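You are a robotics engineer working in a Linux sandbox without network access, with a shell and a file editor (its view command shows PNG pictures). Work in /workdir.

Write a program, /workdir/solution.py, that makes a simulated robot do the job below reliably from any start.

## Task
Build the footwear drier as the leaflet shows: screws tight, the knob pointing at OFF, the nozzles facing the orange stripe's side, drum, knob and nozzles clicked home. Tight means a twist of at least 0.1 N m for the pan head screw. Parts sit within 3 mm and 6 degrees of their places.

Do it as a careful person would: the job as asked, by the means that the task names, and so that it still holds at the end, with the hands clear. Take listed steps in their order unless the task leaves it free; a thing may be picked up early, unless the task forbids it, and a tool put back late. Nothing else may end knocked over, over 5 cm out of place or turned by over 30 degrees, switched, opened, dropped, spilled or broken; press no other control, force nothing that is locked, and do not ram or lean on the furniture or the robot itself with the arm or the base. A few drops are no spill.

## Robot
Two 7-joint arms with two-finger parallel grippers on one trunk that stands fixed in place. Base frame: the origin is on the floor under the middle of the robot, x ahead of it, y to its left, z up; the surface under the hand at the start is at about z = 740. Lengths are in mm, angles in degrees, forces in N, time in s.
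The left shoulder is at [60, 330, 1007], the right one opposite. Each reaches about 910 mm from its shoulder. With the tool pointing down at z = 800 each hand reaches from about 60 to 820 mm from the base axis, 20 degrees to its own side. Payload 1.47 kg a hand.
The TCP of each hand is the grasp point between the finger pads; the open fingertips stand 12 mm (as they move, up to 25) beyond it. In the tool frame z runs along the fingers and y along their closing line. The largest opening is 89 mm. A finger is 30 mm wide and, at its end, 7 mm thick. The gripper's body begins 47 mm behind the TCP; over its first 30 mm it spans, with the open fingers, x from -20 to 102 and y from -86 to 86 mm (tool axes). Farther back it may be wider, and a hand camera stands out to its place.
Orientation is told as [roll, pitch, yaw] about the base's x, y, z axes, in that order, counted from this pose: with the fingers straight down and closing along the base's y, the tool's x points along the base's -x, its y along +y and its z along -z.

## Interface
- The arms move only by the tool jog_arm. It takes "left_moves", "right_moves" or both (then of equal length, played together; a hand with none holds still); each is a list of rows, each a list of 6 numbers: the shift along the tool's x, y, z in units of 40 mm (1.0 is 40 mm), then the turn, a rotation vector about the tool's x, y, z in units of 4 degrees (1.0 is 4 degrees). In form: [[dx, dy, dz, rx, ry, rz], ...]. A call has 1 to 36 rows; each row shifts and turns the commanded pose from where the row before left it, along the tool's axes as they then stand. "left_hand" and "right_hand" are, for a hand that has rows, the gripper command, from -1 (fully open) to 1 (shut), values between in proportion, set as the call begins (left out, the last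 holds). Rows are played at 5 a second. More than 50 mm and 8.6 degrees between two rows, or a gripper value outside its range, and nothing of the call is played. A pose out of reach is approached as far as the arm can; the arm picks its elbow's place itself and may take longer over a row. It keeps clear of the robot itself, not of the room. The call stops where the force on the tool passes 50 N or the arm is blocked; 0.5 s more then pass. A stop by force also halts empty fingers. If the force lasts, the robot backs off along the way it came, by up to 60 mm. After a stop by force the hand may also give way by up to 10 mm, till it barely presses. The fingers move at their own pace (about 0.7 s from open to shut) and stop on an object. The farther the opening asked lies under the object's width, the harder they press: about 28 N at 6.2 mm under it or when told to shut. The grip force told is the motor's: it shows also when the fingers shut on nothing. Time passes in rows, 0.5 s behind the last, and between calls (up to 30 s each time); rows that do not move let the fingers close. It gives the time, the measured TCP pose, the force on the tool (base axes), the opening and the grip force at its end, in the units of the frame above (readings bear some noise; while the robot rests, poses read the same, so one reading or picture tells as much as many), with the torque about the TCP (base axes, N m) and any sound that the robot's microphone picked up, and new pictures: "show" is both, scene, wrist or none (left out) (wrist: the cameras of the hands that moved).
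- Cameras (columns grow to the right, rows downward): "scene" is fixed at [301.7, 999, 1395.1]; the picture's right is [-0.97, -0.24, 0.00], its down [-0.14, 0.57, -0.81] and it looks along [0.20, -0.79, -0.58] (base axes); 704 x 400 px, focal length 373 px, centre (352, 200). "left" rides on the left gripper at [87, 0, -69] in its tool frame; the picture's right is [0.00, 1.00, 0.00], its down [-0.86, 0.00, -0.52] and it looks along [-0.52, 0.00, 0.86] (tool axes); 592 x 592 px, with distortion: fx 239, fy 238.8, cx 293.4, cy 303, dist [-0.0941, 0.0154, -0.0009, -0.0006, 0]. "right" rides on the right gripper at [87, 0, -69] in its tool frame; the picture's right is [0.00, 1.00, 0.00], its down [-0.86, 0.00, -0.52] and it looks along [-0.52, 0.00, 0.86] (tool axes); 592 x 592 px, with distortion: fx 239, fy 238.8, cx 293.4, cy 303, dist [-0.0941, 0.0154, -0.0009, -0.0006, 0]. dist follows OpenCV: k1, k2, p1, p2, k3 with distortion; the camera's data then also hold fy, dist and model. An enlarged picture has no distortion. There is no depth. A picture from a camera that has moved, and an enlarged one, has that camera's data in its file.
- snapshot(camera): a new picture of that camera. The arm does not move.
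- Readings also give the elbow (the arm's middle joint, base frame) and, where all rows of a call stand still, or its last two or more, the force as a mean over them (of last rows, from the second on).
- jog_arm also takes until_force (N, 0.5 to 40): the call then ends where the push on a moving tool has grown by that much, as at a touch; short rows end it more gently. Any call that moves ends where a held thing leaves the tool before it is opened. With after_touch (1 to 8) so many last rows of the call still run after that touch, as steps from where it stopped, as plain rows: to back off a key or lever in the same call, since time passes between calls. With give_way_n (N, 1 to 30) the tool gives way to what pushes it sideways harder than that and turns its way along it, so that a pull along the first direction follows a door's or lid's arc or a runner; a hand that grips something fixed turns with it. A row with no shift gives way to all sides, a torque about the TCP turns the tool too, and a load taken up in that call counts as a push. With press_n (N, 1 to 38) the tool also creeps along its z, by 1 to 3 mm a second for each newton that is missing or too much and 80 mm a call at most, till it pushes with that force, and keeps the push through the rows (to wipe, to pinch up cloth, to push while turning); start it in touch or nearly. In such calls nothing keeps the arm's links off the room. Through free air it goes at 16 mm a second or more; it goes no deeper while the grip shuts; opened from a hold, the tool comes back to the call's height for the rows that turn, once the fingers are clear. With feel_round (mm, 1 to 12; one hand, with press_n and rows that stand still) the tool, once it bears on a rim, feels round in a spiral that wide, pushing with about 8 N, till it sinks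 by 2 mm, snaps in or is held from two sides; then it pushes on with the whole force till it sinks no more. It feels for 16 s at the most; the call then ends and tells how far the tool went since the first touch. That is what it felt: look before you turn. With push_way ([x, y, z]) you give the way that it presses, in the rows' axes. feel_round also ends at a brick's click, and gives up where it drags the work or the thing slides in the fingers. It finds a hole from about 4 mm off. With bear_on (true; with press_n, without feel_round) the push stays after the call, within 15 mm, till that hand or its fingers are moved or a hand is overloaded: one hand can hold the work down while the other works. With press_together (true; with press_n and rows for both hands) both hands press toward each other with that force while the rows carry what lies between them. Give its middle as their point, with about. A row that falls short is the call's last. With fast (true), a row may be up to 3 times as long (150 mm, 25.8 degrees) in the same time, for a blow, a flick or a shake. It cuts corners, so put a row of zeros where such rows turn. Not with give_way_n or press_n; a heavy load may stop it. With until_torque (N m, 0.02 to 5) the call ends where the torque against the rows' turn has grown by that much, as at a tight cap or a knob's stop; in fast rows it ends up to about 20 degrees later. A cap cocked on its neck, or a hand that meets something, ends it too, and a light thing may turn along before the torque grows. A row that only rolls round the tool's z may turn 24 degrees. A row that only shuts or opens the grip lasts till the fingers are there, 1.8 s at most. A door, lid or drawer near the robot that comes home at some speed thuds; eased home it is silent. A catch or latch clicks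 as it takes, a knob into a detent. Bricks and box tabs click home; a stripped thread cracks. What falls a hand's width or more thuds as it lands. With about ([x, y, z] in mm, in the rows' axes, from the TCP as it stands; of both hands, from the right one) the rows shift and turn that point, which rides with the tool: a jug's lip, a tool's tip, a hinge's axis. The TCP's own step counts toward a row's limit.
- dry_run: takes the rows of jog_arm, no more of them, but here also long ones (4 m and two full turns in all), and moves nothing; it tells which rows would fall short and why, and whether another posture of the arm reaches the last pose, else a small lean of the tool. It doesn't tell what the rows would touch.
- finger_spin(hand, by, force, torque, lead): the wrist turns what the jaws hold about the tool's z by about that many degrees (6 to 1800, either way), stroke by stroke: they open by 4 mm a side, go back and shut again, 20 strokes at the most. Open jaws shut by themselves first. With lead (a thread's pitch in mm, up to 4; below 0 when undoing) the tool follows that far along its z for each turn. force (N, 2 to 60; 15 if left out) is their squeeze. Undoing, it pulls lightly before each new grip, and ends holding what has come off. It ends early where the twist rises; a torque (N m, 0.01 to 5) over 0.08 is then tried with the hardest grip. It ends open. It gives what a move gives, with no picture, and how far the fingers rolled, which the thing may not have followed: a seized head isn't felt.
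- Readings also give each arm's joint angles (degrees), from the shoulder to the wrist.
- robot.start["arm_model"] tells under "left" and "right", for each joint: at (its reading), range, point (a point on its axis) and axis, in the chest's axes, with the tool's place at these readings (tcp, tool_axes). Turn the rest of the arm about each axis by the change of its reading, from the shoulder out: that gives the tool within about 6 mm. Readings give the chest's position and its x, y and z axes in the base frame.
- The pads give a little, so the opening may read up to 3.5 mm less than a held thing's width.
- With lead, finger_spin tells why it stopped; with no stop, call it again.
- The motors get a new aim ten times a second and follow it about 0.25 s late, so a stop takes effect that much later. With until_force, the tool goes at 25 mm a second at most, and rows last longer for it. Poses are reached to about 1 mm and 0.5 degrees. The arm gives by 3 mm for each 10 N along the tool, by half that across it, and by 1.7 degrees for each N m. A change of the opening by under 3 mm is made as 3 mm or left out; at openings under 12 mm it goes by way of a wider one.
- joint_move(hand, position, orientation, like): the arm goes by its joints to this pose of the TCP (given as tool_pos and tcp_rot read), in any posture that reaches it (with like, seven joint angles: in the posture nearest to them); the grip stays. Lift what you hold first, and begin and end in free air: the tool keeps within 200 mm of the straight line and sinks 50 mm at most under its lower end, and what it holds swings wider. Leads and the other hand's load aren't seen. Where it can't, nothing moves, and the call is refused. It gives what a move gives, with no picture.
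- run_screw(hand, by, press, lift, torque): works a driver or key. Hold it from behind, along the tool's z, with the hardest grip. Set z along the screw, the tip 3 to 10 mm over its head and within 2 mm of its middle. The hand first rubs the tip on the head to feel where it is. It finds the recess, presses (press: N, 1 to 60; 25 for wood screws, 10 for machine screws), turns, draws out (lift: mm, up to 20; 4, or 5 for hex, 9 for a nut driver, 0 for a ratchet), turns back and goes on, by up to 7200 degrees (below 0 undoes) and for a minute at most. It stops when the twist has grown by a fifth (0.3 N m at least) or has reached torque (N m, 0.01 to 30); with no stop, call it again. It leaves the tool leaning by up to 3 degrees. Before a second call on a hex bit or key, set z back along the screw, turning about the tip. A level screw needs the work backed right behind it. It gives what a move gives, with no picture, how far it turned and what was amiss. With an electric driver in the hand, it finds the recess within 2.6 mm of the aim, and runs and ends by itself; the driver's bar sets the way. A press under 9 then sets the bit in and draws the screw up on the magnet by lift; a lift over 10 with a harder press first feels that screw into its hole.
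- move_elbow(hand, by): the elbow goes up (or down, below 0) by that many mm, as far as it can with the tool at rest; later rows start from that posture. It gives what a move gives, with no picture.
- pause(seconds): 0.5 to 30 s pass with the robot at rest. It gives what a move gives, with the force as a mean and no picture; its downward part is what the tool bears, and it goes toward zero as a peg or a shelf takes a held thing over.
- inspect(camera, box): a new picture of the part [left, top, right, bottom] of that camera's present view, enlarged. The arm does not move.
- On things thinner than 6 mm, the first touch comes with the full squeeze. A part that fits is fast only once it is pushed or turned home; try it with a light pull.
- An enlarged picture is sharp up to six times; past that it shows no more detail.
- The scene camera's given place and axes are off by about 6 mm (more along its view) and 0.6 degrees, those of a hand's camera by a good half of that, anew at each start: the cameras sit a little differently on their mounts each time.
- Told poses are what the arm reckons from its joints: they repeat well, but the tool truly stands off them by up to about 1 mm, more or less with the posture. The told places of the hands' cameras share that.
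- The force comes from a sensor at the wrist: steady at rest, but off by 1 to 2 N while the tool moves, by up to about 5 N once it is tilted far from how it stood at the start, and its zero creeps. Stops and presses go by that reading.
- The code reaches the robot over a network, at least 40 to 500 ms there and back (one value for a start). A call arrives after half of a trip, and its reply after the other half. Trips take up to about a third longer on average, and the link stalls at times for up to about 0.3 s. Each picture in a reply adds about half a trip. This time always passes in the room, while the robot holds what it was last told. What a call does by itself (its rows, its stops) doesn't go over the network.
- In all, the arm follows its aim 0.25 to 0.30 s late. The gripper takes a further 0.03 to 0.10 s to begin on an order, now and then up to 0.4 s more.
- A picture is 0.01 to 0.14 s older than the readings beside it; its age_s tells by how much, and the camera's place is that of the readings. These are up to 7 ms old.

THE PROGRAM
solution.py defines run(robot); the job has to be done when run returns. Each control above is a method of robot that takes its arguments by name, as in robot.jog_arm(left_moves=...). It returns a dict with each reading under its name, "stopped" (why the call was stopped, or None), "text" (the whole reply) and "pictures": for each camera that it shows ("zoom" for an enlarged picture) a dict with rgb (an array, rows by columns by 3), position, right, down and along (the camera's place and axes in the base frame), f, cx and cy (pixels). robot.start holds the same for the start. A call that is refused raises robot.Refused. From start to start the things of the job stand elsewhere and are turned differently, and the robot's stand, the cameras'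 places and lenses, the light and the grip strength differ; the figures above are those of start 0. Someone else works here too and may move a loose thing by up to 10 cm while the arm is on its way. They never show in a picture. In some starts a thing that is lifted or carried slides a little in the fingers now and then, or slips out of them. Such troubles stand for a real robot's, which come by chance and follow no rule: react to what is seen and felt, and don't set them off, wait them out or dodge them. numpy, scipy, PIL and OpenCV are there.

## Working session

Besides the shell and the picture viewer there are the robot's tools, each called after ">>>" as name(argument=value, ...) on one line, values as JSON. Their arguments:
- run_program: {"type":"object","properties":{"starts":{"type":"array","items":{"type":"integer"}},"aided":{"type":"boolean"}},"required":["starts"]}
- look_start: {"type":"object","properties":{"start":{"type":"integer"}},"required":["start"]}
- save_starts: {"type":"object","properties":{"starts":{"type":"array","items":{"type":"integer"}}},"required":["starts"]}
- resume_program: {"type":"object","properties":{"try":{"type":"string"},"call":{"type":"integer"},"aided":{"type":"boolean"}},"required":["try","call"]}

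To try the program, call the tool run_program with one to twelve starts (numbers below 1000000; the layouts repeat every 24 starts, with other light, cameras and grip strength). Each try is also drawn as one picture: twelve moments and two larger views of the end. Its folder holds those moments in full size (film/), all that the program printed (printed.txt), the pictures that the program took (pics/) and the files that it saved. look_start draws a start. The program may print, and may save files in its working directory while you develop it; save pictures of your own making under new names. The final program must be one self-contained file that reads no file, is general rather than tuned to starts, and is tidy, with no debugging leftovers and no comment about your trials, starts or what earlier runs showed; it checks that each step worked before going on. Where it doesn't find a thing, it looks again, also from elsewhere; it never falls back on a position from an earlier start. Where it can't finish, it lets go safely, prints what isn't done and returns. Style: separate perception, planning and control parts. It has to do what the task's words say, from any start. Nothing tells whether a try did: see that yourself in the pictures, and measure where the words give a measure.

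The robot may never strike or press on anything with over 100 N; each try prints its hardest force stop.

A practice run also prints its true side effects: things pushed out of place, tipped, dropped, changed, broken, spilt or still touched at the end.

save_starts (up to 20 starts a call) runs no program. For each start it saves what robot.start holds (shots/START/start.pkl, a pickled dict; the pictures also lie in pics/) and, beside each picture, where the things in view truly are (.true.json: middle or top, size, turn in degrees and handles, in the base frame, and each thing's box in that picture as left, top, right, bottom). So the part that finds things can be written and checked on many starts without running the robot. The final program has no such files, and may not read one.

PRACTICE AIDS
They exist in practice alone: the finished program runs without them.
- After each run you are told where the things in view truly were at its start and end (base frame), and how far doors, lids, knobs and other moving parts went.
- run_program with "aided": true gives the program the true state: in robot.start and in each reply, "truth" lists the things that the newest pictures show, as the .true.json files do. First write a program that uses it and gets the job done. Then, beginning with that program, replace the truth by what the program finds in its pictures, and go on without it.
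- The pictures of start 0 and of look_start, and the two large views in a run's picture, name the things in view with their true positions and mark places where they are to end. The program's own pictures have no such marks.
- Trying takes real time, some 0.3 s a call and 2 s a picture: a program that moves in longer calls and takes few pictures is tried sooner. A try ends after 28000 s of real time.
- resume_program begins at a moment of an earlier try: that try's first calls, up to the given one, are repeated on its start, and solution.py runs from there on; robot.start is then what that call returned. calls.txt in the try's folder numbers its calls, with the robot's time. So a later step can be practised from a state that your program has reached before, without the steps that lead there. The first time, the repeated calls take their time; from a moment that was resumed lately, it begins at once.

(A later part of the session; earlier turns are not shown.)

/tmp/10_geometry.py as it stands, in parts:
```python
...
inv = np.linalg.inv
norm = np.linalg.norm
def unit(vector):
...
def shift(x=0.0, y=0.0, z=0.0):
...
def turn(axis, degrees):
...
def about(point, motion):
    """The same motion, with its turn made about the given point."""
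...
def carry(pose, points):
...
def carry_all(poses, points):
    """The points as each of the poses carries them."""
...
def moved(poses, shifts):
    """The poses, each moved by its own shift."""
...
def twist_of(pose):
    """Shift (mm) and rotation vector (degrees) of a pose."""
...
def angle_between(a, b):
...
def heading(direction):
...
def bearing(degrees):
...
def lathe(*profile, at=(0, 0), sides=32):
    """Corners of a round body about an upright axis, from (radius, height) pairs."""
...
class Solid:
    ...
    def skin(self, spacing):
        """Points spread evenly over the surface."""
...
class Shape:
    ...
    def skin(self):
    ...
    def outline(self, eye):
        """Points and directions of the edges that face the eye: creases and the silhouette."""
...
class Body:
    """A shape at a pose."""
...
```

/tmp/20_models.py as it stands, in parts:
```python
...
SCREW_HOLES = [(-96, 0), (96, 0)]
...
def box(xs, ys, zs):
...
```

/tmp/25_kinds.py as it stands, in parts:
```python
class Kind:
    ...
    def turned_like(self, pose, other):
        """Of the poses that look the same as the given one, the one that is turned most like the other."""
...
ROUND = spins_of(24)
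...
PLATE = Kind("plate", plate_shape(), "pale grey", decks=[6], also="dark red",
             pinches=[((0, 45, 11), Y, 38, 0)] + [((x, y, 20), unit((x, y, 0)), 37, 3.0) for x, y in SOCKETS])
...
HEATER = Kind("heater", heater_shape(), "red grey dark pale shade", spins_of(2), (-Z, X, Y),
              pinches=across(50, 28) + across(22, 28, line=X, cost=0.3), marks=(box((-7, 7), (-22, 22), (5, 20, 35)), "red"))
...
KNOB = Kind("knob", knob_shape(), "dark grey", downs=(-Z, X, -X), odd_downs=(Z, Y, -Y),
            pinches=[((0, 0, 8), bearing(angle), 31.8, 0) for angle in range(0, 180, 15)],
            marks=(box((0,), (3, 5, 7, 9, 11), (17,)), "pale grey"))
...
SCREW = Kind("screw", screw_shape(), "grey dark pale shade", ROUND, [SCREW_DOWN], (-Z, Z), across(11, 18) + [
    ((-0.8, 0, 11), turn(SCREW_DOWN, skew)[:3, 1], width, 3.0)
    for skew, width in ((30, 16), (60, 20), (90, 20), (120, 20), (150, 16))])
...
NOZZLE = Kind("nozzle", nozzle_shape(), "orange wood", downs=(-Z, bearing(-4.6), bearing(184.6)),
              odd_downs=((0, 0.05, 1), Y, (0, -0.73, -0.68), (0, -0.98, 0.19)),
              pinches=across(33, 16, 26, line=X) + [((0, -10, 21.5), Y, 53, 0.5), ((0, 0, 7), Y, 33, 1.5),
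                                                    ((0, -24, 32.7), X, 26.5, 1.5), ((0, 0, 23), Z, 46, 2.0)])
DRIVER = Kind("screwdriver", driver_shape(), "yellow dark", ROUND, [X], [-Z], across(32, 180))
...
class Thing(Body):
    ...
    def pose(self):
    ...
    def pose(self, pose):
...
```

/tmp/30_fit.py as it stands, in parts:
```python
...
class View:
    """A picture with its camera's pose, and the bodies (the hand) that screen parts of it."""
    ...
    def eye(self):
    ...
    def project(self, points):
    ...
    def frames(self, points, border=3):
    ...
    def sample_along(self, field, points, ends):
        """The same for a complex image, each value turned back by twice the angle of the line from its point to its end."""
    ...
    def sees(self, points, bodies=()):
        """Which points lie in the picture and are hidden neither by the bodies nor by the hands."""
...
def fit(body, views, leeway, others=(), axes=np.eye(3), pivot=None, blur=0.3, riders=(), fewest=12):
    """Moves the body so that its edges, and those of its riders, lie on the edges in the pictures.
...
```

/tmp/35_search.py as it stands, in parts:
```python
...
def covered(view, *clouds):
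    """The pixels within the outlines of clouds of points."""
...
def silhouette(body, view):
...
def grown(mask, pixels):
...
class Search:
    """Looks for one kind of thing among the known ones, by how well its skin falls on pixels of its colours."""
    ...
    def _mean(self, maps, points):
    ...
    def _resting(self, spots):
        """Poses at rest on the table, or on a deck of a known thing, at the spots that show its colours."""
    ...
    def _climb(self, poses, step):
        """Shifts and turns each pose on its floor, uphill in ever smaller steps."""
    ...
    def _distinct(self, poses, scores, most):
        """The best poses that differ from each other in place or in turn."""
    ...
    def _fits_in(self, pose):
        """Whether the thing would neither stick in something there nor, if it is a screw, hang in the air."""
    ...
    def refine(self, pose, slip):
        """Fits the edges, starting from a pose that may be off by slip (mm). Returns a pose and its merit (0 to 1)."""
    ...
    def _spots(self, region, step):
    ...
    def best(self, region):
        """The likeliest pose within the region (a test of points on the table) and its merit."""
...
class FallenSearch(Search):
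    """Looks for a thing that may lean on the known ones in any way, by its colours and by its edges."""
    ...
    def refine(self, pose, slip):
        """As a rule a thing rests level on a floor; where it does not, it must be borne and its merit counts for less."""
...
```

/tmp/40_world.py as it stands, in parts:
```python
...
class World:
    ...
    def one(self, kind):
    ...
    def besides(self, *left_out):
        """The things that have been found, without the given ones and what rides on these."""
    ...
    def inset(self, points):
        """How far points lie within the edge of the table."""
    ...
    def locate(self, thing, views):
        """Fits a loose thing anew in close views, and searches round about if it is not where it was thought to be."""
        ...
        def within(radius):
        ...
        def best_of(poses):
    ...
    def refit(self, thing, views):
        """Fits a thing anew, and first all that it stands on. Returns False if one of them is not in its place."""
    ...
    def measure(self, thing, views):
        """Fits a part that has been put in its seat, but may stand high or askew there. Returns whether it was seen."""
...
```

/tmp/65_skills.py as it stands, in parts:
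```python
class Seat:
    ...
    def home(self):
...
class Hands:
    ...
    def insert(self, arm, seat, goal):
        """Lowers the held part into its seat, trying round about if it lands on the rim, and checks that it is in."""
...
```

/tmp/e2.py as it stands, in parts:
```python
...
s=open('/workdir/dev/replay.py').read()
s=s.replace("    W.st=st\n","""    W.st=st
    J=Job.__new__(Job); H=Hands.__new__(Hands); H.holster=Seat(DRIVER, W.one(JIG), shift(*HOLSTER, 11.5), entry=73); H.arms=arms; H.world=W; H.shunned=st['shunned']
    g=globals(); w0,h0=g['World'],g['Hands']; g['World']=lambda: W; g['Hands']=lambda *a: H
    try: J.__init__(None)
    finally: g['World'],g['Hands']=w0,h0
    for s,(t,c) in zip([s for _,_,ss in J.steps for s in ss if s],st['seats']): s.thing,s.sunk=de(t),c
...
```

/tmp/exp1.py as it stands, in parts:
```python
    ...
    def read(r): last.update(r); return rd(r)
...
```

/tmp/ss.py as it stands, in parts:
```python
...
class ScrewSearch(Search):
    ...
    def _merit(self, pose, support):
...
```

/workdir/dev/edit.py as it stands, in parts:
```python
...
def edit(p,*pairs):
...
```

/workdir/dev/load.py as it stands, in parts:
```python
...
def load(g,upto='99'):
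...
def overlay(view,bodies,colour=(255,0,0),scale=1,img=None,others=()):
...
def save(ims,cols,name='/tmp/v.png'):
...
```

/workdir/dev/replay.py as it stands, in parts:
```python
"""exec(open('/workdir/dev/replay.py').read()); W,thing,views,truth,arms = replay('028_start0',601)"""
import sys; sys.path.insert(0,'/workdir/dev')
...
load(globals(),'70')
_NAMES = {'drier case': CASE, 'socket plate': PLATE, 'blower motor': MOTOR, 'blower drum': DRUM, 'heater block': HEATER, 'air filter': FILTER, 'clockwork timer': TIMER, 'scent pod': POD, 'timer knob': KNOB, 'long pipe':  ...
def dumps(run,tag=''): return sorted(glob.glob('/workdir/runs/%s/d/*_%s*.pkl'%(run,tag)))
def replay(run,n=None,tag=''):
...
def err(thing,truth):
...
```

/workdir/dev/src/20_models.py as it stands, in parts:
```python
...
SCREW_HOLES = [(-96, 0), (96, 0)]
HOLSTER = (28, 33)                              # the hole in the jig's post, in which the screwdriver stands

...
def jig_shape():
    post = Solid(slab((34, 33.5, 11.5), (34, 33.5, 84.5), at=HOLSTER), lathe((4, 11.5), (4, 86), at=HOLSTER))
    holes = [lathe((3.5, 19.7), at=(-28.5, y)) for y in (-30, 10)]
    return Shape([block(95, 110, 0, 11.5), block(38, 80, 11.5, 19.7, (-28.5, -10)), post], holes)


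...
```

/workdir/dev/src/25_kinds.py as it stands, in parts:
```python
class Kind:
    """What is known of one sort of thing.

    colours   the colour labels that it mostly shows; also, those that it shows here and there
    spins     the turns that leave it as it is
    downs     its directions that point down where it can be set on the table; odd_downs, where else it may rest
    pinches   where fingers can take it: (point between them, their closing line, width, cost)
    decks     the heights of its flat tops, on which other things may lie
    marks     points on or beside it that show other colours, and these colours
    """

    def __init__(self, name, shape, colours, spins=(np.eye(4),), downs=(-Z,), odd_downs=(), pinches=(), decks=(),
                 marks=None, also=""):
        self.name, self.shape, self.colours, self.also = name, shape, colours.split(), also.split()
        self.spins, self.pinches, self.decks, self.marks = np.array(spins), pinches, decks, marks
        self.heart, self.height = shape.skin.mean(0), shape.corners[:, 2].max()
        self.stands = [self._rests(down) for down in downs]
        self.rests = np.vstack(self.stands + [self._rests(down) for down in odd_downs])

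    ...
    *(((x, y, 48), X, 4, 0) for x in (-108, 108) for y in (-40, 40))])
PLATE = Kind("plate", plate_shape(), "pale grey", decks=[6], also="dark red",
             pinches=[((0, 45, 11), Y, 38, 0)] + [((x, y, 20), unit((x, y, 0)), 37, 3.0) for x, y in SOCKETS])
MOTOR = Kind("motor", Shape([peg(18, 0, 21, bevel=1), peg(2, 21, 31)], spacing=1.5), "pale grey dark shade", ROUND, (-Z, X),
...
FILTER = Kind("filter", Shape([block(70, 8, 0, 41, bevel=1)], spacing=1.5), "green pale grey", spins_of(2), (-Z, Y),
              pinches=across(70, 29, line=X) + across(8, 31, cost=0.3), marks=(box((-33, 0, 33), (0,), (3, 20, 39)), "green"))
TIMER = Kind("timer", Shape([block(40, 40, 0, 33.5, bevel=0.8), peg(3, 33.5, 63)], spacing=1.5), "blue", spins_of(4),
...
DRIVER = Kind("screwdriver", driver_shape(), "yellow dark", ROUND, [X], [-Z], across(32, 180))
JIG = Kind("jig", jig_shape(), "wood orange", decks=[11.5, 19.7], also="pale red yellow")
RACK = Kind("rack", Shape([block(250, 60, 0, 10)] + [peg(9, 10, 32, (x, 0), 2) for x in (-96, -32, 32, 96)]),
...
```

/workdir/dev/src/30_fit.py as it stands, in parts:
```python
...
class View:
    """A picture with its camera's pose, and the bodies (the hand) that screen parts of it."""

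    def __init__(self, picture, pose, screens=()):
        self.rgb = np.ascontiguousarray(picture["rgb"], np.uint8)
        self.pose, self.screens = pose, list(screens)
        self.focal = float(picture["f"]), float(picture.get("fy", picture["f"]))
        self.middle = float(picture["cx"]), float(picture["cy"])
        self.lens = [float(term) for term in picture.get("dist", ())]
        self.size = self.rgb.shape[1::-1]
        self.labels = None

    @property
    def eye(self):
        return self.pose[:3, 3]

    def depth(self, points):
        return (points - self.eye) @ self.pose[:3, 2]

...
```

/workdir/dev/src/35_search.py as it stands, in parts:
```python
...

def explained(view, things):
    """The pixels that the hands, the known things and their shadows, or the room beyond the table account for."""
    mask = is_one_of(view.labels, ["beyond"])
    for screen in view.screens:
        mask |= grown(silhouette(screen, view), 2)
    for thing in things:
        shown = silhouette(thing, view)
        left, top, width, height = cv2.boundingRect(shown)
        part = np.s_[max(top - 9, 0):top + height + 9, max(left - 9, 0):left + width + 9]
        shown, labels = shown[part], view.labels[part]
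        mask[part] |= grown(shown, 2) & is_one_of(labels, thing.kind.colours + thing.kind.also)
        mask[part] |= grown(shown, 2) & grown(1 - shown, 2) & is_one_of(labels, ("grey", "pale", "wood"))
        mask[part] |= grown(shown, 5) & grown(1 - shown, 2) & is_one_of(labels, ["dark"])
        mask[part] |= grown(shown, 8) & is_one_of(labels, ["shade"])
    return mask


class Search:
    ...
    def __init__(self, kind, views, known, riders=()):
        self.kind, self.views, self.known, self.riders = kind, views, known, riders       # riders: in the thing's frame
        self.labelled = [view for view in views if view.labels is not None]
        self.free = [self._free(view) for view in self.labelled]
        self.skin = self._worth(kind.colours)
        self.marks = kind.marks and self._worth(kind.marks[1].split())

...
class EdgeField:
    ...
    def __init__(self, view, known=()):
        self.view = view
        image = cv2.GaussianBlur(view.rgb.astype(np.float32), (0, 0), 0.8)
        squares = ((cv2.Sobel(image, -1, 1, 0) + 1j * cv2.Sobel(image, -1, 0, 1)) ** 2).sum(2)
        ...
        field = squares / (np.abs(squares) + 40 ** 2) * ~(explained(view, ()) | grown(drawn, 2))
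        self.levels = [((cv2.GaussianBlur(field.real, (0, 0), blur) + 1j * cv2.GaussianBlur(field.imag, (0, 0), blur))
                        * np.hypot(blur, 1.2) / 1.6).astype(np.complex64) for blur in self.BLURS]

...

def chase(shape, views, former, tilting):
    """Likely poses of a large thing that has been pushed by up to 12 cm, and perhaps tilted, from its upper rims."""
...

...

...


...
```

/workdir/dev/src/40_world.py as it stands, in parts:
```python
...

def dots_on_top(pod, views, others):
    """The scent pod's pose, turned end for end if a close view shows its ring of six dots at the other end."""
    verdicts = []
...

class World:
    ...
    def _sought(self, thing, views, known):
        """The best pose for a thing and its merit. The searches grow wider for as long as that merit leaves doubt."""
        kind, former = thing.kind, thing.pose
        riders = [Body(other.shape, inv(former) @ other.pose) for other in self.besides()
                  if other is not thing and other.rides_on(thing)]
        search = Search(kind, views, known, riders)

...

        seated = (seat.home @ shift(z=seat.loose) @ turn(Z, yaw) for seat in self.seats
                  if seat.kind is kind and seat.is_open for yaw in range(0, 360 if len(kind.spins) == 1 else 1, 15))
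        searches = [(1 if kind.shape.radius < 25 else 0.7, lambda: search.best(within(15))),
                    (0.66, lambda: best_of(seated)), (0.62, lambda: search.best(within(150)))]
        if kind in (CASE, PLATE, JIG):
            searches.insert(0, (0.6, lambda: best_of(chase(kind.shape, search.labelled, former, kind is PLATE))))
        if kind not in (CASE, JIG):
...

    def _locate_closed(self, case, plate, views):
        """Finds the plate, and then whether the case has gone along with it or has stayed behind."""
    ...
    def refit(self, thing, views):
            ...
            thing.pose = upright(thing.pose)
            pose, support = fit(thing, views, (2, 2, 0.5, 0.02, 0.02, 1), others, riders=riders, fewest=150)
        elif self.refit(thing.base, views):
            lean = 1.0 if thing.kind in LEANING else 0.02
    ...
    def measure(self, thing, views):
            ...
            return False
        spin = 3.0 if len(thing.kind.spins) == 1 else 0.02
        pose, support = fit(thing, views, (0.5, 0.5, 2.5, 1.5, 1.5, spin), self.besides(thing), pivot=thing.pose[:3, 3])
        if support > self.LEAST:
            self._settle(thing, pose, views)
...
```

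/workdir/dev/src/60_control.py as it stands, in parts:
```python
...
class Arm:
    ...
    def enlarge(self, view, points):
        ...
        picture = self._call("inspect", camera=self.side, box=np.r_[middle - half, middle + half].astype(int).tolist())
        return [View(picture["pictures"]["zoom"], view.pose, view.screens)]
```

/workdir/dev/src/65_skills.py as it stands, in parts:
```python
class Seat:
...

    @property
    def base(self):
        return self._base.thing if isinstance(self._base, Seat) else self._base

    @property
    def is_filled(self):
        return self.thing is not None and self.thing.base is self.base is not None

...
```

```bash
cd /workdir; grep -n "#2[5-9][0-9] \|#340 " runs/032_start19/log.txt | grep -v "    \. " | cut -c1-200 | head -30; cat > /tmp/t8.py <<'EOF'
exec(open('/workdir/dev/replay.py').read())
import time
tiles=[]
for n,tag in ((277,'locate'),(340,'measure')):
  for f in glob.glob('/workdir/runs/032_start19/d/%04d_%s*'%(n,tag)):
    W,t,views,truth,arms=replay(f); known=W.besides(t)
    S=Search(t.kind,views,known)
    seat=min((s for s in W.seats if s.kind is HEATER),key=lambda s:norm(s.home[:3,3]-t.pose[:3,3]))
    p,m=S.refine(seat.home,2.0); print(t.kind.name,len(views),'seated',round(m,2))
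    t0=time.time(); p2,m2=FallenSearch(t.kind,views,known).best(lambda q: norm((q-carry(seat.home,t.kind.heart))[:,:2],axis=1)<25); t.pose=p2
    print('fallen',round(m2,2),np.round(err(t,truth),1),angle_between(p2[:3,2],Z),time.time()-t0)
    p3,s3=max((fit(Body(t.shape,seat.home@shift(z=h)@turn(ax,a)),views,(1.5,1.5,2,3,3,1),known) for h in (3,7) for ax in (X,Y) for a in (-16,-8,8,16)),key=lambda r:r[1]); t.pose=p3
    print('tilted',round(s3,2),round(S._merit(p3,s3),2),np.round(err(t,truth),1),angle_between(p3[:3,2],Z))
    v=views[-1]; tiles+=[cv2.resize(overlay(v,[Body(t.shape,q)],others=known),(300,300),interpolation=cv2.INTER_AREA) for q in (p,p3)]
save(tiles,4)
EOF
python /tmp/t8.py
```

```text
141: 524.6 #255  plan ok 
142: 524.6 #255 GRASP heater l c1.0 w50 lean 0/0 tw -80/-87 [580.0, 696.0, 784.0]->[593.0, 261.0, 792.0] FINAL
143: 529.0 #259   locate heater 0.79 at [578.0, 698.0, 760.0] d[-1.6, 1.6, 0.0, -0.0, -0.0, 0.2] ERR[0.4, 1.7, 0.0] tilt 0/0 
145: 535.1 #262   grasped True o 50.0 
147: 542.1 #265 TROUBLE the heater slipped out of the fingers
148: 543.1 #266 CHECK case
150: 551.0 #270 STRAY heater block is [596.0, 261.0, 774.0] tilt 17 yaw -95.0 believed [592.0, 262.0, 782.0] loose
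151: 551.0 #273     refit case True 0.68 d[-0.2, 0.3, 0.1, 0.0, 0.0, 0.1] ERR[-1.1, 0.6, 0.1] tilt 0/0 yaw+0 
152: 551.0 #273     refit case True 0.65 d[0.0, -0.1, 0.1, 0.0, -0.0, -0.0] ERR[-1.1, 0.5, 0.2] tilt 0/0 yaw+0 
153: 551.0 #273     refit motor True 0.82 d[-0.1, -0.2, 0.1, 0.0, -0.0, -0.0] ERR[-0.5, -0.3, 0.1] tilt 0/0 
154: 551.0 #273   measure drum [0.65, 0.82, 0.83] d[-0.3, -0.3, -0.2, 0.4, -0.2, -0.0] ERR[-0.7, -0.3, -0.2] tilt 0/0 
155: 551.0 #273     refit case True 0.63 d[0.0, -0.1, 0.1, -0.0, 0.0, -0.0] ERR[-1.1, 0.4, 0.3] tilt 0/0 yaw+0 
156: 551.0 #273   measure heater [0.63, 0.8] d[-0.1, -0.1, 0.8, 0.4, -0.3, -0.0] ERR[-0.5, -0.3, 0.5] tilt 0/0 
157: 551.0 #273 EXAMINE heater [592.0, 262.0, 782.0]
158: 556.4 #277   locate heater 0.68 at [594.0, 261.0, 768.0] d[1.5, -0.8, -14.4, -0.1, -0.3, 0.3] ERR[-2.1, -0.1, -6.2] tilt 0/17 
159: 556.4 #277 STEP 6 install filter cpu 112 rss 326
160: 556.4 #277  plan ok 
161: 556.4 #277 GRASP filter r c2.7 w70 lean 11/11 tw 8/-62 [562.0, -380.0, 783.0]->[534.0, 208.0, 791.0] FINAL
163: 573.2 #283   locate filter 0.78 at [557.0, -380.0, 760.0] d[0.8, -0.5, 0.1, 0.0, 0.0, 0.1] ERR[-1.2, -0.3, 0.6] tilt 0/0 
165: 579.3 #286   grasped True o 69.6 
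167: 591.9 #293   held filter [0.76, 0.81] d[1.1, -0.1, -0.9, 0.5, -0.1, 0.1] ERR[-0.8, 0.4, 1.9] tilt 0/0 
168: 591.9 #293     refit case True 0.56 d[-0.6, 0.1, 0.3, 0.0, -0.0, 0.1] ERR[-1.6, 0.5, 0.5] tilt 0/0 yaw+0 
169: 591.9 #293  insert: tool z at place 791.8 entry 14.5 loose 0.0 idle -0.1
194: 665.4 #340     refit case True 0.67 d[0.5, 0.1, -0.1, -0.0, 0.0, 0.0] ERR[-1.4, 0.6, 0.6] tilt 0/0 yaw+0 
195: 665.4 #340     refit case True 0.63 d[0.0, -0.2, -0.0, 0.0, 0.0, -0.0] ERR[-1.4, 0.5, 0.6] tilt 0/0 yaw+0 
196: 665.4 #340     refit motor True 0.82 d[0.4, -0.1, -0.3, 0.0, 0.0, -0.0] ERR[-0.5, -0.3, 0.3] tilt 0/0 
197: 665.4 #340   measure drum [0.63, 0.82, 0.82] d[0.0, -0.1, -0.9, 0.4, 0.2, -0.0] ERR[-0.9, -0.3, -0.4] tilt 0/0 
198: 665.4 #340     refit case True 0.65 d[0.0, -0.0, 0.1, -0.0, -0.0, 0.0] ERR[-1.4, 0.5, 0.7] tilt 0/0 yaw+0 
199: 665.4 #340   measure heater [0.65, 0.81] d[0.1, -0.0, -0.0, 0.2, -0.4, 0.0] ERR[-0.6, -0.3, 0.1] tilt 0/0 
200: 665.4 #340     refit case True 0.64 d[-0.1, 0.1, -0.1, 0.0, 0.0, 0.0] ERR[-1.5, 0.6, 0.5] tilt 0/0 yaw+0 
heater 2 seated 0.67
fallen 0.4 [  1.6   4.3   7.7   0.  133.2] 150.20763279922457 1.807410478591919
tilted 0.84 0.83 [-0.5 -0.  -0.6  0.  -0.9] 16.06998644738808
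timer 2 seated -0.06
fallen 0.0 [-635.  -199.  -747.5    0.     0. ] 0.0 0.0650019645690918
tilted 0.59 0.33 [-49.6 -55.4   9.7   0.    9.4] 9.437785234821634
```

View /tmp/v.png

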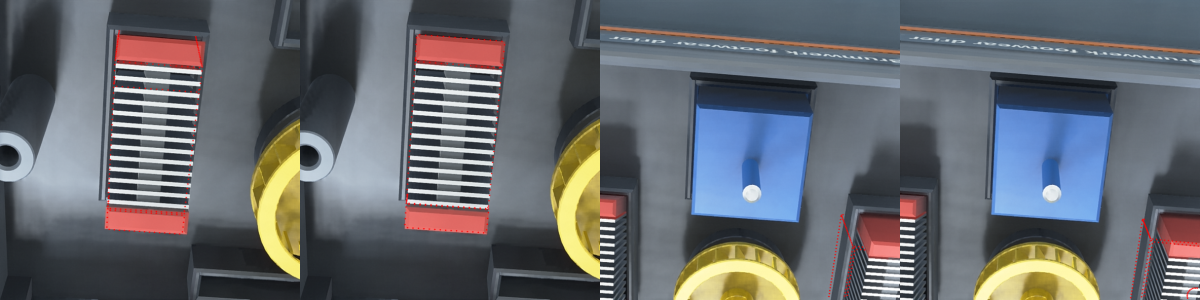

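```bash
cd /workdir; ls -la dev/src /tmp/ss.py /tmp/screw_set.pkl; cat dev/edit.py; cp -r dev/src dev/src_032; cat /tmp/reg2.py | head -40
```

```text
-rw-r--r-- 1 agent agent 399704 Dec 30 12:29 /tmp/screw_set.pkl
-rw-r--r-- 1 agent agent   6341 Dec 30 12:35 /tmp/ss.py

dev/src:
total 164
drwxr-xr-x 2 agent agent  4096 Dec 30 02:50 .
drwxr-xr-x 5 agent agent  4096 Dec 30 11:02 ..
-rw-r--r-- 1 agent agent 11541 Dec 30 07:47 10_geometry.py
-rw-r--r-- 1 agent agent  7876 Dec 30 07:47 20_models.py
-rw-r--r-- 1 agent agent  7464 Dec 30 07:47 25_kinds.py
-rw-r--r-- 1 agent agent 12599 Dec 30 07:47 30_fit.py
-rw-r--r-- 1 agent agent 21377 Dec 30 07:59 35_search.py
-rw-r--r-- 1 agent agent 12297 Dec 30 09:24 40_world.py
-rw-r--r-- 1 agent agent 25787 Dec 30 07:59 50_planning.py
-rw-r--r-- 1 agent agent  8028 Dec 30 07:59 60_control.py
-rw-r--r-- 1 agent agent 24507 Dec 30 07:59 65_skills.py
-rw-r--r-- 1 agent agent 10166 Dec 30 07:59 70_job.py
import glob
def _files(p): return [p] if '/' in p else glob.glob('/workdir/dev/src/'+p+'*')+sorted(glob.glob('/workdir/dev/src/*.py'))
def _find(p,a):
    for f in _files(p):
        s=open(f).read()
        if s.count(a)==1: return f,s
        if s.count(a)>1: break
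    print('EDIT FAILED',p,s.count(a),repr(a[:150])); return None,None
def edit(p,*pairs):
    for a,b in pairs:
        f,s=_find(p,a)
        if f: open(f,'w').write(s.replace(a,b))
def cut(p,start,end,new):
    f,s=_find(p,start)
    if not f: return
    a=s.index(start); b=s.find(end,a+1) if end else len(s)
    if b<0: return print('CUT END FAILED',repr(end))
    open(f,'w').write(s[:a]+new+s[b:])
import time,sys,traceback
exec(open('/workdir/dev/replay.py').read())
for run in sys.argv[1:]:
  for tag,fn in (('locate','locate'),('held','refit_held'),('measure','measure')):
    out=[];t0=time.process_time();n=0
    for f in dumps(run,tag):
        W,thing,views,truth,arms=replay(f)
        t=time.process_time()
        try: r=getattr(W,fn)(thing,views)
        except Exception: print(f,traceback.format_exc()); continue
        n+=1
        e=err(thing,truth)
        if e is None or norm(e[:3])>2.5 or abs(e[3])>4 or abs(e[4])>4 or r<0.5 or time.process_time()-t>15:
            out.append('%s %s %.2f %s %.0fs'%(f.split('/')[-1][:4],thing.kind.name,r,None if e is None else np.round(e).astype(int).tolist(),time.process_time()-t))
    print(run,tag,n,'%.0fs'%(time.process_time()-t0),out,flush=True)
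```

```bash
cd /workdir; sed -i 's/self\.labelled/self.mapped/g; s/search\.labelled/search.mapped/g' dev/src/*.py; python - <<'EOF'
import sys; sys.path.insert(0,'/workdir/dev')
from edit import *
edit('25',('''    marks     points on or beside it that show other colours, and these colours
''','''    marks     points on or beside it that show other colours, and these colours
    holes     the mouths of its holes in which a screw can stand, and how deep the screw's tip may be in them
'''),
('''                 marks=None, also=""):''','''                 marks=None, also="", holes=()):'''),
('''        self.spins, self.pinches, self.decks, self.marks = np.array(spins), pinches, decks, marks''',
 '''        self.spins, self.pinches, self.decks, self.marks, self.holes = np.array(spins), pinches, decks, marks, holes'''),
('''decks=[6], also="dark red",
''','''decks=[6], also="dark red", holes=[((*at, 6), (10, 13, 16)) for at in SCREW_HOLES],
'''),
('''decks=[11.5, 19.7], also="pale red yellow")''','''decks=[11.5, 19.7], also="pale red yellow",
           holes=[((*at, 19.7), (8.2,)) for at in JIG_HOLES])'''),
('''pinches=across(70, 29, line=X) + across(8, 31, cost=0.3), marks=''','''pinches=across(70, 29, line=X) + across(8, 31, cost=0.3) + [((0, y, 29), X, 70, 0.5) for y in (-2, 2)],
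              marks='''))
edit('20',('''HOLSTER = (28, 33) ''','''JIG_HOLES = [(-28.5, -30), (-28.5, 10)]
HOLSTER = (28, 33) '''),
('''    holes = [lathe((3.5, 19.7), at=(-28.5, y)) for y in (-30, 10)]''','''    holes = [lathe((3.5, 19.7), at=at) for at in JIG_HOLES]'''))
edit('30',('''    """A picture with its camera's pose, and the bodies (the hand) that screen parts of it."""

    def __init__(self, picture, pose, screens=()):
        self.rgb = np.ascontiguousarray(picture["rgb"], np.uint8)
        self.pose, self.screens = pose, list(screens)''','''    """A picture with its camera's pose, and the bodies (the hand) that screen parts of it.

    A whole picture gets a colour label for each pixel; an enlarged one has a subject, the point that it is to show.
    """

    def __init__(self, picture, pose, screens=(), subject=None):
        self.rgb = np.ascontiguousarray(picture["rgb"], np.uint8)
        self.pose, self.screens, self.subject = pose, list(screens), subject'''),
('''    def depth(self, points):
        return (points - self.eye)''','''    @property
    def scale(self):
        """The pixels to a mm at the subject."""
        return self.focal[0] / norm(self.subject - self.eye)

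    def depth(self, points):
        return (points - self.eye)'''))
edit('60',('''        return [View(picture["pictures"]["zoom"], view.pose, view.screens)]''','''        return [View(picture["pictures"]["zoom"], view.pose, view.screens, points.mean(0))]'''))
edit('35',('''def chase(shape, views, former, tilting):''','''def ripples(view, fine, coarse):
    """An enlarged view's brightness, with only the detail between two sizes (in pixels) left."""
    light = np.sqrt(view.rgb.astype(np.float32).mean(2) + 10)
    return cv2.GaussianBlur(light, (0, 0), fine) - cv2.GaussianBlur(light, (0, 0), coarse)


def fine_detail(view, known):
    """1 where an enlarged view is busy with detail, -1 where it is smooth, and 0 where it shows what is known."""
    ripple = np.abs(ripples(view, *np.multiply((0.12, 0.3), max(view.scale, 6.5))))
    drawn = np.zeros(ripple.shape, np.uint8)
    for body in known:
        points, ways = body.shape.outline(carry(inv(body.pose), view.eye))
        seen, half = view.sees(carry(body.pose, points), known), ways * body.shape.spacing / 2
        strokes = view.project(carry(body.pose, np.stack([points - half, points + half], 1)[seen]))
        cv2.polylines(drawn, np.rint(strokes).astype(np.int32), False, 1, round(2 * view.scale))
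    upright = [thing for thing in known if not thing.kind.decks and view.sees(thing.skin()[:40], known).any()]
    for body in (*view.screens, *upright):
        drawn |= grown(silhouette(body, view), round(view.scale))
    busy = (ripple > max(0.08, 5 * np.median(ripple))) & ~drawn
    for step, size in ((cv2.MORPH_CLOSE, 3.5), (cv2.MORPH_OPEN, 2.5)):
        busy = cv2.morphologyEx(busy, step, cv2.getStructuringElement(cv2.MORPH_ELLIPSE, (round(size * view.scale) | 1,) * 2))
    return np.where(busy, 1, np.float32(drawn) - 1)


def stripes(view):
    """The fine stripes in an enlarged view, as complex numbers with twice their normals' angles."""
    ripple = ripples(view, 0.6, 0.35 * view.scale)
    squares = (cv2.Sobel(ripple, -1, 1, 0) + 1j * cv2.Sobel(ripple, -1, 0, 1)) ** 2
    return blurred(squares / (np.abs(squares) + 0.15), 0.6 * view.scale)


class ScrewSearch(Search):
    """Looks for a screw in enlarged views, in which it shows as a patch of fine detail with a striped shank."""

    SHANK = box((0,), (0,), np.arange(2, 15, 2))
    PARTS = [solid.skin(2.5) for solid in SCREW.shape.solids]
    LEANS = np.array([turn(Z, yaw) @ turn(Y, tilt) @ shift(z=tilt / 10 - 7.5)
                      for tilt in (13, 25, 40, 55, 68) for yaw in range(0, 360, 20)])

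    def __init__(self, views, known):
        super().__init__(SCREW, [view for view in views if view.subject is not None], known)
        self.mapped, self.details = self.views, [fine_detail(view, known) for view in self.views]
        self.skin = [blurred(detail + 0.5j * (1 + np.abs(detail)), 0.7 * view.scale)
                     for view, detail in zip(self.views, self.details)]
        self.stripes = [stripes(view) for view in self.views]
        self.holes = [(carry(thing.pose, np.array(mouth)), depths) for thing in known for mouth, depths in thing.kind.holes]

    def score(self, poses, detail):
        starts, ends = (carry_all(poses, self.SHANK + step * Z) for step in (0, 1))
        thread = [view.sample_along(field, starts, ends).real.mean(1) for view, field in zip(self.views, self.stripes)]
        return self._mean(self.skin, carry_all(poses, SCREW.shape.skin[:detail])) + 0.5 * np.mean(thread, axis=0)

    def _likely(self, hearts, most):
        worth = self._mean(self.skin, hearts[:, None])
        ring = self._mean(self.skin, hearts[:, None] + lathe((14, 0), sides=12))
        best = np.argsort(ring - worth)[:most]
        return hearts[best[worth[best] > 0]]

    def _on_floors(self, region):
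        spots = self._spots(region, 1.5)
        poses = self._resting(spots[self.views[-1].frames(spots, -300)])
        if len(poses):
            poses, scores = self._climb(self._distinct(poses, self.score(poses, 60), 24), 2)
            possible = [self._fits_in(pose) for pose in poses]
            poses = self._distinct(poses[possible], scores[possible], 10)
        return [*poses, *(about(carry(pose, SCREW.shape.centre), turn(Z, 180)) @ pose for pose in poses[:4])]

    def _in_holes(self):
        for mouth, depths in self.holes:
            for poses in (moved(np.eye(4), mouth - np.outer(depths, Z)), moved(self.LEANS, mouth)):
                scores = self.score(poses, 60)
                yield from poses[np.argsort(-scores)[:min(10, (scores > 0.3).sum())]]

    def guesses(self, region):
        return [*self._on_floors(region), *self._in_holes()], 1.5

    def refine(self, pose, slip):
        """In a hole a screw can only lean or sink. Elsewhere it seldom stands on its tip or on its head."""
        for mouth, _ in self.holes:
            local = carry(inv(pose), mouth)
            if norm(local[:2]) < 1.5 and 0 < local[2] < 18:
                upright = pose[2, 2] > 0.995
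                leeway = (0.6, 0.6, 1) + (1 if upright else 7,) * 3
                pose, support = fit(Body(SCREW.shape, pose), self.views, leeway, self.known, pivot=mouth)
                return pose, self._merit(pose, support, local[2]) + 0.04 * upright
        pose, merit = super().refine(pose, slip)
        return pose, merit - 0.1 * (abs(pose[2, 2]) > 0.9)

    def _merit(self, pose, support, sunk=0):
        """Its edges must be in view, its patch must end round about it, and its shank must be striped."""
        parts, verdicts = [carry(pose, part[part[:, 2] >= min(sunk, 16)]) for part in self.PARTS], []
        for view, detail, field in zip(self.views, self.details, self.stripes):
            seen = [view.sees(part, self.known) for part in parts]
            shown = covered(view, *(part[some] for part, some in zip(parts, seen)))
            if shown.any():
                ring = grown(shown, round(3.5 * view.scale)) & ~grown(shown, round(view.scale))
                across = np.cross(pose[:3, 2], np.cross(unit(view.eye - pose[:3, 3]), pose[:3, 2]))
                crest = carry(pose, self.SHANK) + 2.9 * unit(across)
                thread = view.sample_along(field, crest, crest + pose[:3, 2]).real - 0.4 * norm(across)
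                thread *= norm(across) * view.sees(crest, [*self.known, Body(SCREW.shape, pose)])
                verdicts.append((np.concatenate(seen).mean(), detail[shown > 0].mean() - 1 - np.mean(detail[ring] > 0), thread.mean()))
        if not verdicts:
            return 0.0
        in_view, patch, thread = np.transpose(verdicts)
        return support * min(1, in_view.max() / 0.7) + 0.2 * patch.mean() + 0.25 * thread.mean()


def chase(shape, views, former, tilting):'''),
('''def explained(view, things):''','''def blurred(field, pixels):
    return (cv2.GaussianBlur(field.real, (0, 0), pixels) + 1j * cv2.GaussianBlur(field.imag, (0, 0), pixels)).astype(np.complex64)


def explained(view, things):'''),
('''        self.levels = [((cv2.GaussianBlur(field.real, (0, 0), blur) + 1j * cv2.GaussianBlur(field.imag, (0, 0), blur))
                        * np.hypot(blur, 1.2) / 1.6).astype(np.complex64) for blur in self.BLURS]''',
'''        self.levels = [blurred(field * np.hypot(blur, 1.2) / 1.6, blur) for blur in self.BLURS]'''))
edit('40',('''        kind, former = thing.kind, thing.pose
        riders =''','''        kind, former = thing.kind, thing.pose
        if kind is SCREW:
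            return self._sought_screw(thing, views, known)
        riders ='''),
('''        seated = (seat.home @ shift(z=seat.loose) @ turn(Z, yaw) for seat in self.seats
                  if seat.kind is kind and seat.is_open for yaw in range(0, 360 if len(kind.spins) == 1 else 1, 15))
''','''        homes = [seat.home @ shift(z=seat.loose) for seat in self.seats if seat.kind is kind and seat.is_open]
        seated = (home @ turn(Z, yaw) for home in homes for yaw in range(0, 360 if len(kind.spins) == 1 else 1, 15))

        def lodged():
            near = [home for home in homes if norm(carry(home, kind.heart) - carry(pose, kind.heart)) < 25]
            return best_of(guess for home in near for guess in askew(kind, kind.turned_like(home, pose), pose))

'''),
('''(0.66, lambda: best_of(seated)), (0.62, lambda: search.best(within(150)))]''','''(0.66, lambda: best_of(seated)), (0.62, lambda: search.best(within(150))), (0.75, lodged)]'''),
('''    def _locate_closed(self''','''    def _sought_screw(self, screw, views, known):
        search = ScrewSearch(views, known)
        if not search.views:
            return screw.pose, 0.0
        pose, merit = search.refine(screw.pose, 1.5) if screw.found else (screw.pose, 0.0)
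        other, better = search.best(lambda points: self.inset(points) > 0) if merit < 0.72 else (pose, merit)
        return (other, better) if better > merit + 0.03 else (pose, merit)

    def screw_places(self, screw, view, around):
        """The places near a point that are worth an enlarged view: specks of a screw's colours, and the flat tops of things."""
        def near(points):
            return (norm((points - around)[:, :2], axis=1) < 200) & (self.inset(points) > 0) & view.frames(points, 10)

        known = self.besides(screw)
        places = [carry(pose, SCREW.heart) for pose in Search(SCREW, [view], known).guesses(near)[0][:10]]
        for thing in known:
            if thing.kind.holes:
                points = carry(thing.pose, thing.shape.skin[np.isin(thing.shape.skin[:, 2].round(1), thing.kind.decks)][:200])
                places += list(points[near(points) & view.sees(points, known)])
        return places

    def _locate_closed(self'''),
('''        spin = 3.0 if len(thing.kind.spins) == 1 else 0.02
        pose, support = fit(thing, views, (0.5, 0.5, 2.5, 1.5, 1.5, spin), self.besides(thing), pivot=thing.pose[:3, 3])
''','''        spin, others = 3.0 if len(thing.kind.spins) == 1 else 0.02, self.besides(thing)
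        pose, support = fit(thing, views, (0.5, 0.5, 2.5, 1.5, 1.5, spin), others, pivot=thing.pose[:3, 3])
        if support < 0.72 and not thing.fast and thing.kind is SCREW:
            pose, support = self._sought_screw(thing, views, others)
        elif support < 0.72 and not thing.fast:
            other, better = max((fit(Body(thing.shape, guess), views, (1.5, 1.5, 2, 3, 3, spin), others)
                                 for guess in askew(thing.kind, thing.pose, thing.pose)), key=lambda result: result[1])
            if better > support + 0.08:
                pose, support = other, better
'''),
('''def dots_on_top(''','''def askew(kind, home, like):
    """Poses in which a part may be lodged in its seat, tilted and standing high. One with a front keeps its heading."""
    home = home @ turn(Z, twist_of(inv(home) @ like)[5] * (kind in (KNOB, NOZZLE)))
    for way, tilt in itertools.product(range(0, 360, 90 if len(kind.spins) < len(ROUND) else 45), (1, 2)):
        tilted = turn(bearing(way), tilt * min(8, 300 / kind.shape.radius))
        yield home @ shift(z=-carry(tilted, kind.shape.corners)[:, 2].min()) @ tilted


def dots_on_top('''),
('''            pose, support = fit(thing, views, (2, 2, 0.5, 0.02, 0.02, 1), others, riders=riders, fewest=150)
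''','''            close, far = (fit(thing, views, (slip, slip, 0.5, 0.02, 0.02, slip / 2), others, riders=riders, fewest=150)
                          for slip in (0.8, 2))
            pose, support = far if far[1] > close[1] + 0.05 else close
'''))
s=open('/workdir/dev/replay.py').read()
s=s.replace("    W.st=st\n","    for v in views:\n        if 'subject' not in v.__dict__: v.subject=None if v.labels is not None else W.things[d['index']].heart\n    W.st=st\n")
open('/workdir/dev/replay.py','w').write(s)
EOF
cat > /tmp/t9.py <<'EOF'
exec(open('/workdir/dev/replay.py').read())
import os,time
out=pickle.load(open('/tmp/screw_set.pkl','rb')); part=int(sys.argv[1]); good=[];neg=[];T=[]
sel=[o for i,o in enumerate(out) if (o['pos'] and (o['tag']=='locate' and (o['true']['tilt']!=79 or o['true']['centre'][2]>750 or i%3==0) or o['tag']=='measure' and (o['true'].get('tilt',0) or i%3==0))) or (not o['pos'] and i%4==0)]
for o in sel[part::2]:
    W,t,views,truth,arms=replay(o['f']); name=o['f'].split('/')[3].replace('_start','/')[1:]+' '+os.path.basename(o['f'])[:6]
    t0=time.time()
    if o['tag']=='locate': t.found=t.found and o['pos']; m=W.locate(t,views); ok=t.found
    else: m=ok=W.measure(t,views)
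    T.append(time.time()-t0)
    e=err(t,truth)
    if not o['pos']:
        neg.append(round(float(m),2))
        if ok and (e is None or norm(e[:3])>3.5): print('PHANTOM',name,round(m,2),np.round(t.heart))
        continue
    tr=min([x for x in truth if x['name']=='pan head screw'],key=lambda x:norm(x['centre']-t.centre))
    if ok and norm(e[:3])<3.5 and abs(e[4])<8: good.append(round(float(m),2))
    else: print('BAD' if ok else 'miss',name,'t%d z%d'%(tr.get('tilt',0),tr['centre'][2]),round(float(m),2),np.round(e).astype(int).tolist(),'driver' if W.one(DRIVER).base in arms else '')
print(len(good),sorted(good)[:8],len(neg),sorted(neg)[-6:],np.mean(T),max(T))
EOF
(OMP_NUM_THREADS=1 python /tmp/t9.py 0 & OMP_NUM_THREADS=1 python /tmp/t9.py 1; wait)
```

```text
miss 31/11 2487_m t0 z792 0.0 [-1, 1, -1, 0, 0] 
miss 31/11 2650_m t0 z792 0.0 [-1, 1, -1, 0, 0] 
BAD 31/5 0435_m t0 z792 1.0 [-2, 0, -4, 0, 2] driver
miss 31/8 0736_l t79 z744 0.32 [14, 45, 6, 0, -79] 
BAD 32/12 0593_m t0 z802 1.0 [-1, 1, -4, 0, 2] 
BAD 32/13 0487_m t15 z798 1.0 [-2, 1, -2, 0, -15] 
BAD 32/17 0502_m t67 z801 1.0 [-2, 2, -2, 0, 0] 
BAD 32/17 0595_m t67 z801 1.0 [-2, 2, -2, 0, 0] 
85 [0.54, 0.6, 0.6, 0.61, 0.62, 0.65, 0.68, 0.68] 41 [0.26, 0.27, 0.29, 0.31, 0.32, 0.44] 0.596011047932639 2.055884838104248
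miss 31/11 2426_m t0 z792 0.0 [-1, 1, -1, 0, 0] 
miss 31/11 2590_m t0 z792 0.0 [-2, 1, -1, 0, 0] 
miss 31/11 2752_m t0 z792 0.0 [-2, 1, -1, 0, 0] 
miss 31/3 0496_m t0 z792 0.0 [1, 15, 2, 0, 0] driver
BAD 31/5 0481_m t0 z798 1.0 [-3, 0, -5, 0, 0] driver
miss 31/7 0544_m t0 z792 0.0 [-1, 14, 2, 0, 0] driver
BAD 31/8 0910_m t0 z798 1.0 [-2, 0, -3, 0, 1] 
miss 32/0 0522_m t29 z800 0.0 [-1, -2, -3, 0, -29] driver
BAD 32/0 0665_m t79 z802 1.0 [6, 4, -1, 0, -61] driver
miss 32/16 0480_m t79 z802 0.0 [-18, 6, -4, 0, -79] 
BAD 32/17 0482_m t67 z801 1.0 [-3, 2, -2, 0, 0] 
miss 32/17 0523_m t67 z801 0.0 [3, -3, -4, 0, -67] 
BAD 32/17 0620_m t67 z801 1.0 [-3, 2, -1, 0, 0] 
80 [0.54, 0.59, 0.6, 0.63, 0.64, 0.66, 0.67, 0.68] 40 [0.31, 0.36, 0.37, 0.38, 0.38, 0.39] 0.637107587398443 1.7944602966308594
```

```bash
cd /workdir; cat > /tmp/t10.py <<'EOF'
exec(open('/workdir/dev/replay.py').read())
for key in "31/11 2487,31/11 2426,31/5 0435,31/5 0481,32/12 0593,32/13 0487,31/3 0496,31/7 0544,31/8 0910,32/17 0523".split(','):
    r,n=key.split(); run='0'+r.replace('/','_start')
    for f in glob.glob('/workdir/runs/%s/d/%s_measure*'%(run,n)):
        W,t,views,truth,arms=replay(f); ok=W.refit(t.base,views); others=W.besides(t); p0=t.pose; pl=W.one(PLATE)
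        loc=lambda p: np.round(np.r_[twist_of(inv(pl.pose)@p)[:3],angle_between(p[:3,2],Z)],1).tolist()
        pose,s=fit(t,views,(0.5,0.5,2.5,1.5,1.5,0.02),others,pivot=t.pose[:3,3])
        S=ScrewSearch(views,others)
        print(key,'fast',t.fast,'refit',ok,'views',[v.labels is None for v in views],'start',loc(p0),'fit %.2f'%s,loc(pose),'plateerr',np.round(err(pl,truth)[:3],1) if err(pl,truth) is not None else None)
        if S.views:
            a,b=S.refine(p0,1.5),S.best(lambda p: W.inset(p)>0); print('      kept %.2f'%a[1],loc(a[0]),'best %.2f'%b[1],loc(b[0]))
EOF
python /tmp/t10.py
```

```text
31/11 2487 fast True refit True views [False, True] start [96.0, -0.0, -10.0, 0.0] fit 0.00 [96.0, -0.0, -10.0, 0.0] plateerr [-1.5 -0.  -0.6]
      kept 0.04 [96.0, -0.0, -10.0, 0.0] best 0.00 [230.3, -548.3, -791.4, 0.0]
31/11 2426 fast True refit True views [False, True] start [-96.0, 0.0, -10.0, 0.0] fit 0.00 [-96.0, 0.0, -10.0, 0.0] plateerr [-1.5 -0.1 -0.6]
      kept 0.04 [-96.0, 0.0, -10.0, 0.0] best 0.40 [-87.7, 31.1, 8.6, 79.2]
31/5 0435 fast False refit True views [False, True] start [-96.0, -0.0, -8.6, 0.0] fit 0.80 [-96.1, -0.4, -13.1, 2.1] plateerr [-1.4 -0.4 -0.8]
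      kept 0.31 [-96.4, 0.1, -9.0, 0.0] best 0.42 [-91.5, -0.1, 8.6, 79.2]
31/5 0481 fast False refit True views [False, True] start [96.0, 0.0, -9.6, 0.0] fit 0.71 [95.5, -0.7, -8.3, 2.2] plateerr [-1.3  0.1 -0.8]
      kept 0.84 [95.7, -1.3, -8.4, 0.3] best 0.85 [95.9, -0.7, -6.5, 0.4]
32/12 0593 fast False refit True views [False, True] start [-96.0, 0.0, -4.0, 0.0] fit 0.75 [-95.5, 0.6, -5.5, 2.0] plateerr [-0.7 -0.6 -2.9]
      kept 0.82 [-95.4, 1.2, -3.9, 0.8] best 0.82 [-95.4, 1.2, -3.8, 0.8]
32/13 0487 fast False refit True views [False, True] start [-96.0, 0.0, -4.0, 0.0] fit 0.59 [-95.8, -0.1, -4.3, 0.2] plateerr [-0.6  0.2  0.3]
      kept 0.79 [-95.4, 0.3, -5.9, 0.1] best 0.85 [-96.7, -0.9, -2.5, 16.7]
31/3 0496 fast False refit False views [False, True] start [96.0, -0.0, -9.1, 0.0] fit 0.20 [97.0, 0.5, -16.0, 3.5] plateerr [ 3.6 15.6  0.6]
      kept -0.12 [97.1, 0.1, -10.0, 0.2] best 0.10 [7.5, -23.6, 8.7, 79.2]
31/7 0544 fast False refit False views [False, True] start [96.0, 0.0, -8.4, 0.0] fit 0.19 [96.6, 0.5, -11.8, 2.3] plateerr [ 1.5 14.3  0. ]
      kept -0.08 [96.6, 0.1, -9.0, 0.1] best 0.26 [22.7, -11.4, 6.0, 0.0]
31/8 0910 fast False refit True views [False, True] start [-96.0, 0.0, -4.0, 0.0] fit 0.79 [-95.5, 0.5, -7.0, 1.1] plateerr [-1.2  0.2 -0.1]
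      kept 0.92 [-96.0, 0.8, -4.5, 0.3] best 0.94 [-95.2, 0.6, -9.7, 0.2]
32/17 0523 fast False refit True views [False, True] start [-96.0, 0.0, -4.0, 0.0] fit 0.46 [-96.3, 0.5, -2.7, 1.7] plateerr [-0.3  0.3 -0.8]
      kept 0.28 [-96.1, 0.1, -3.7, 0.3] best 0.17 [-67.7, 38.1, 8.6, 79.2]
```

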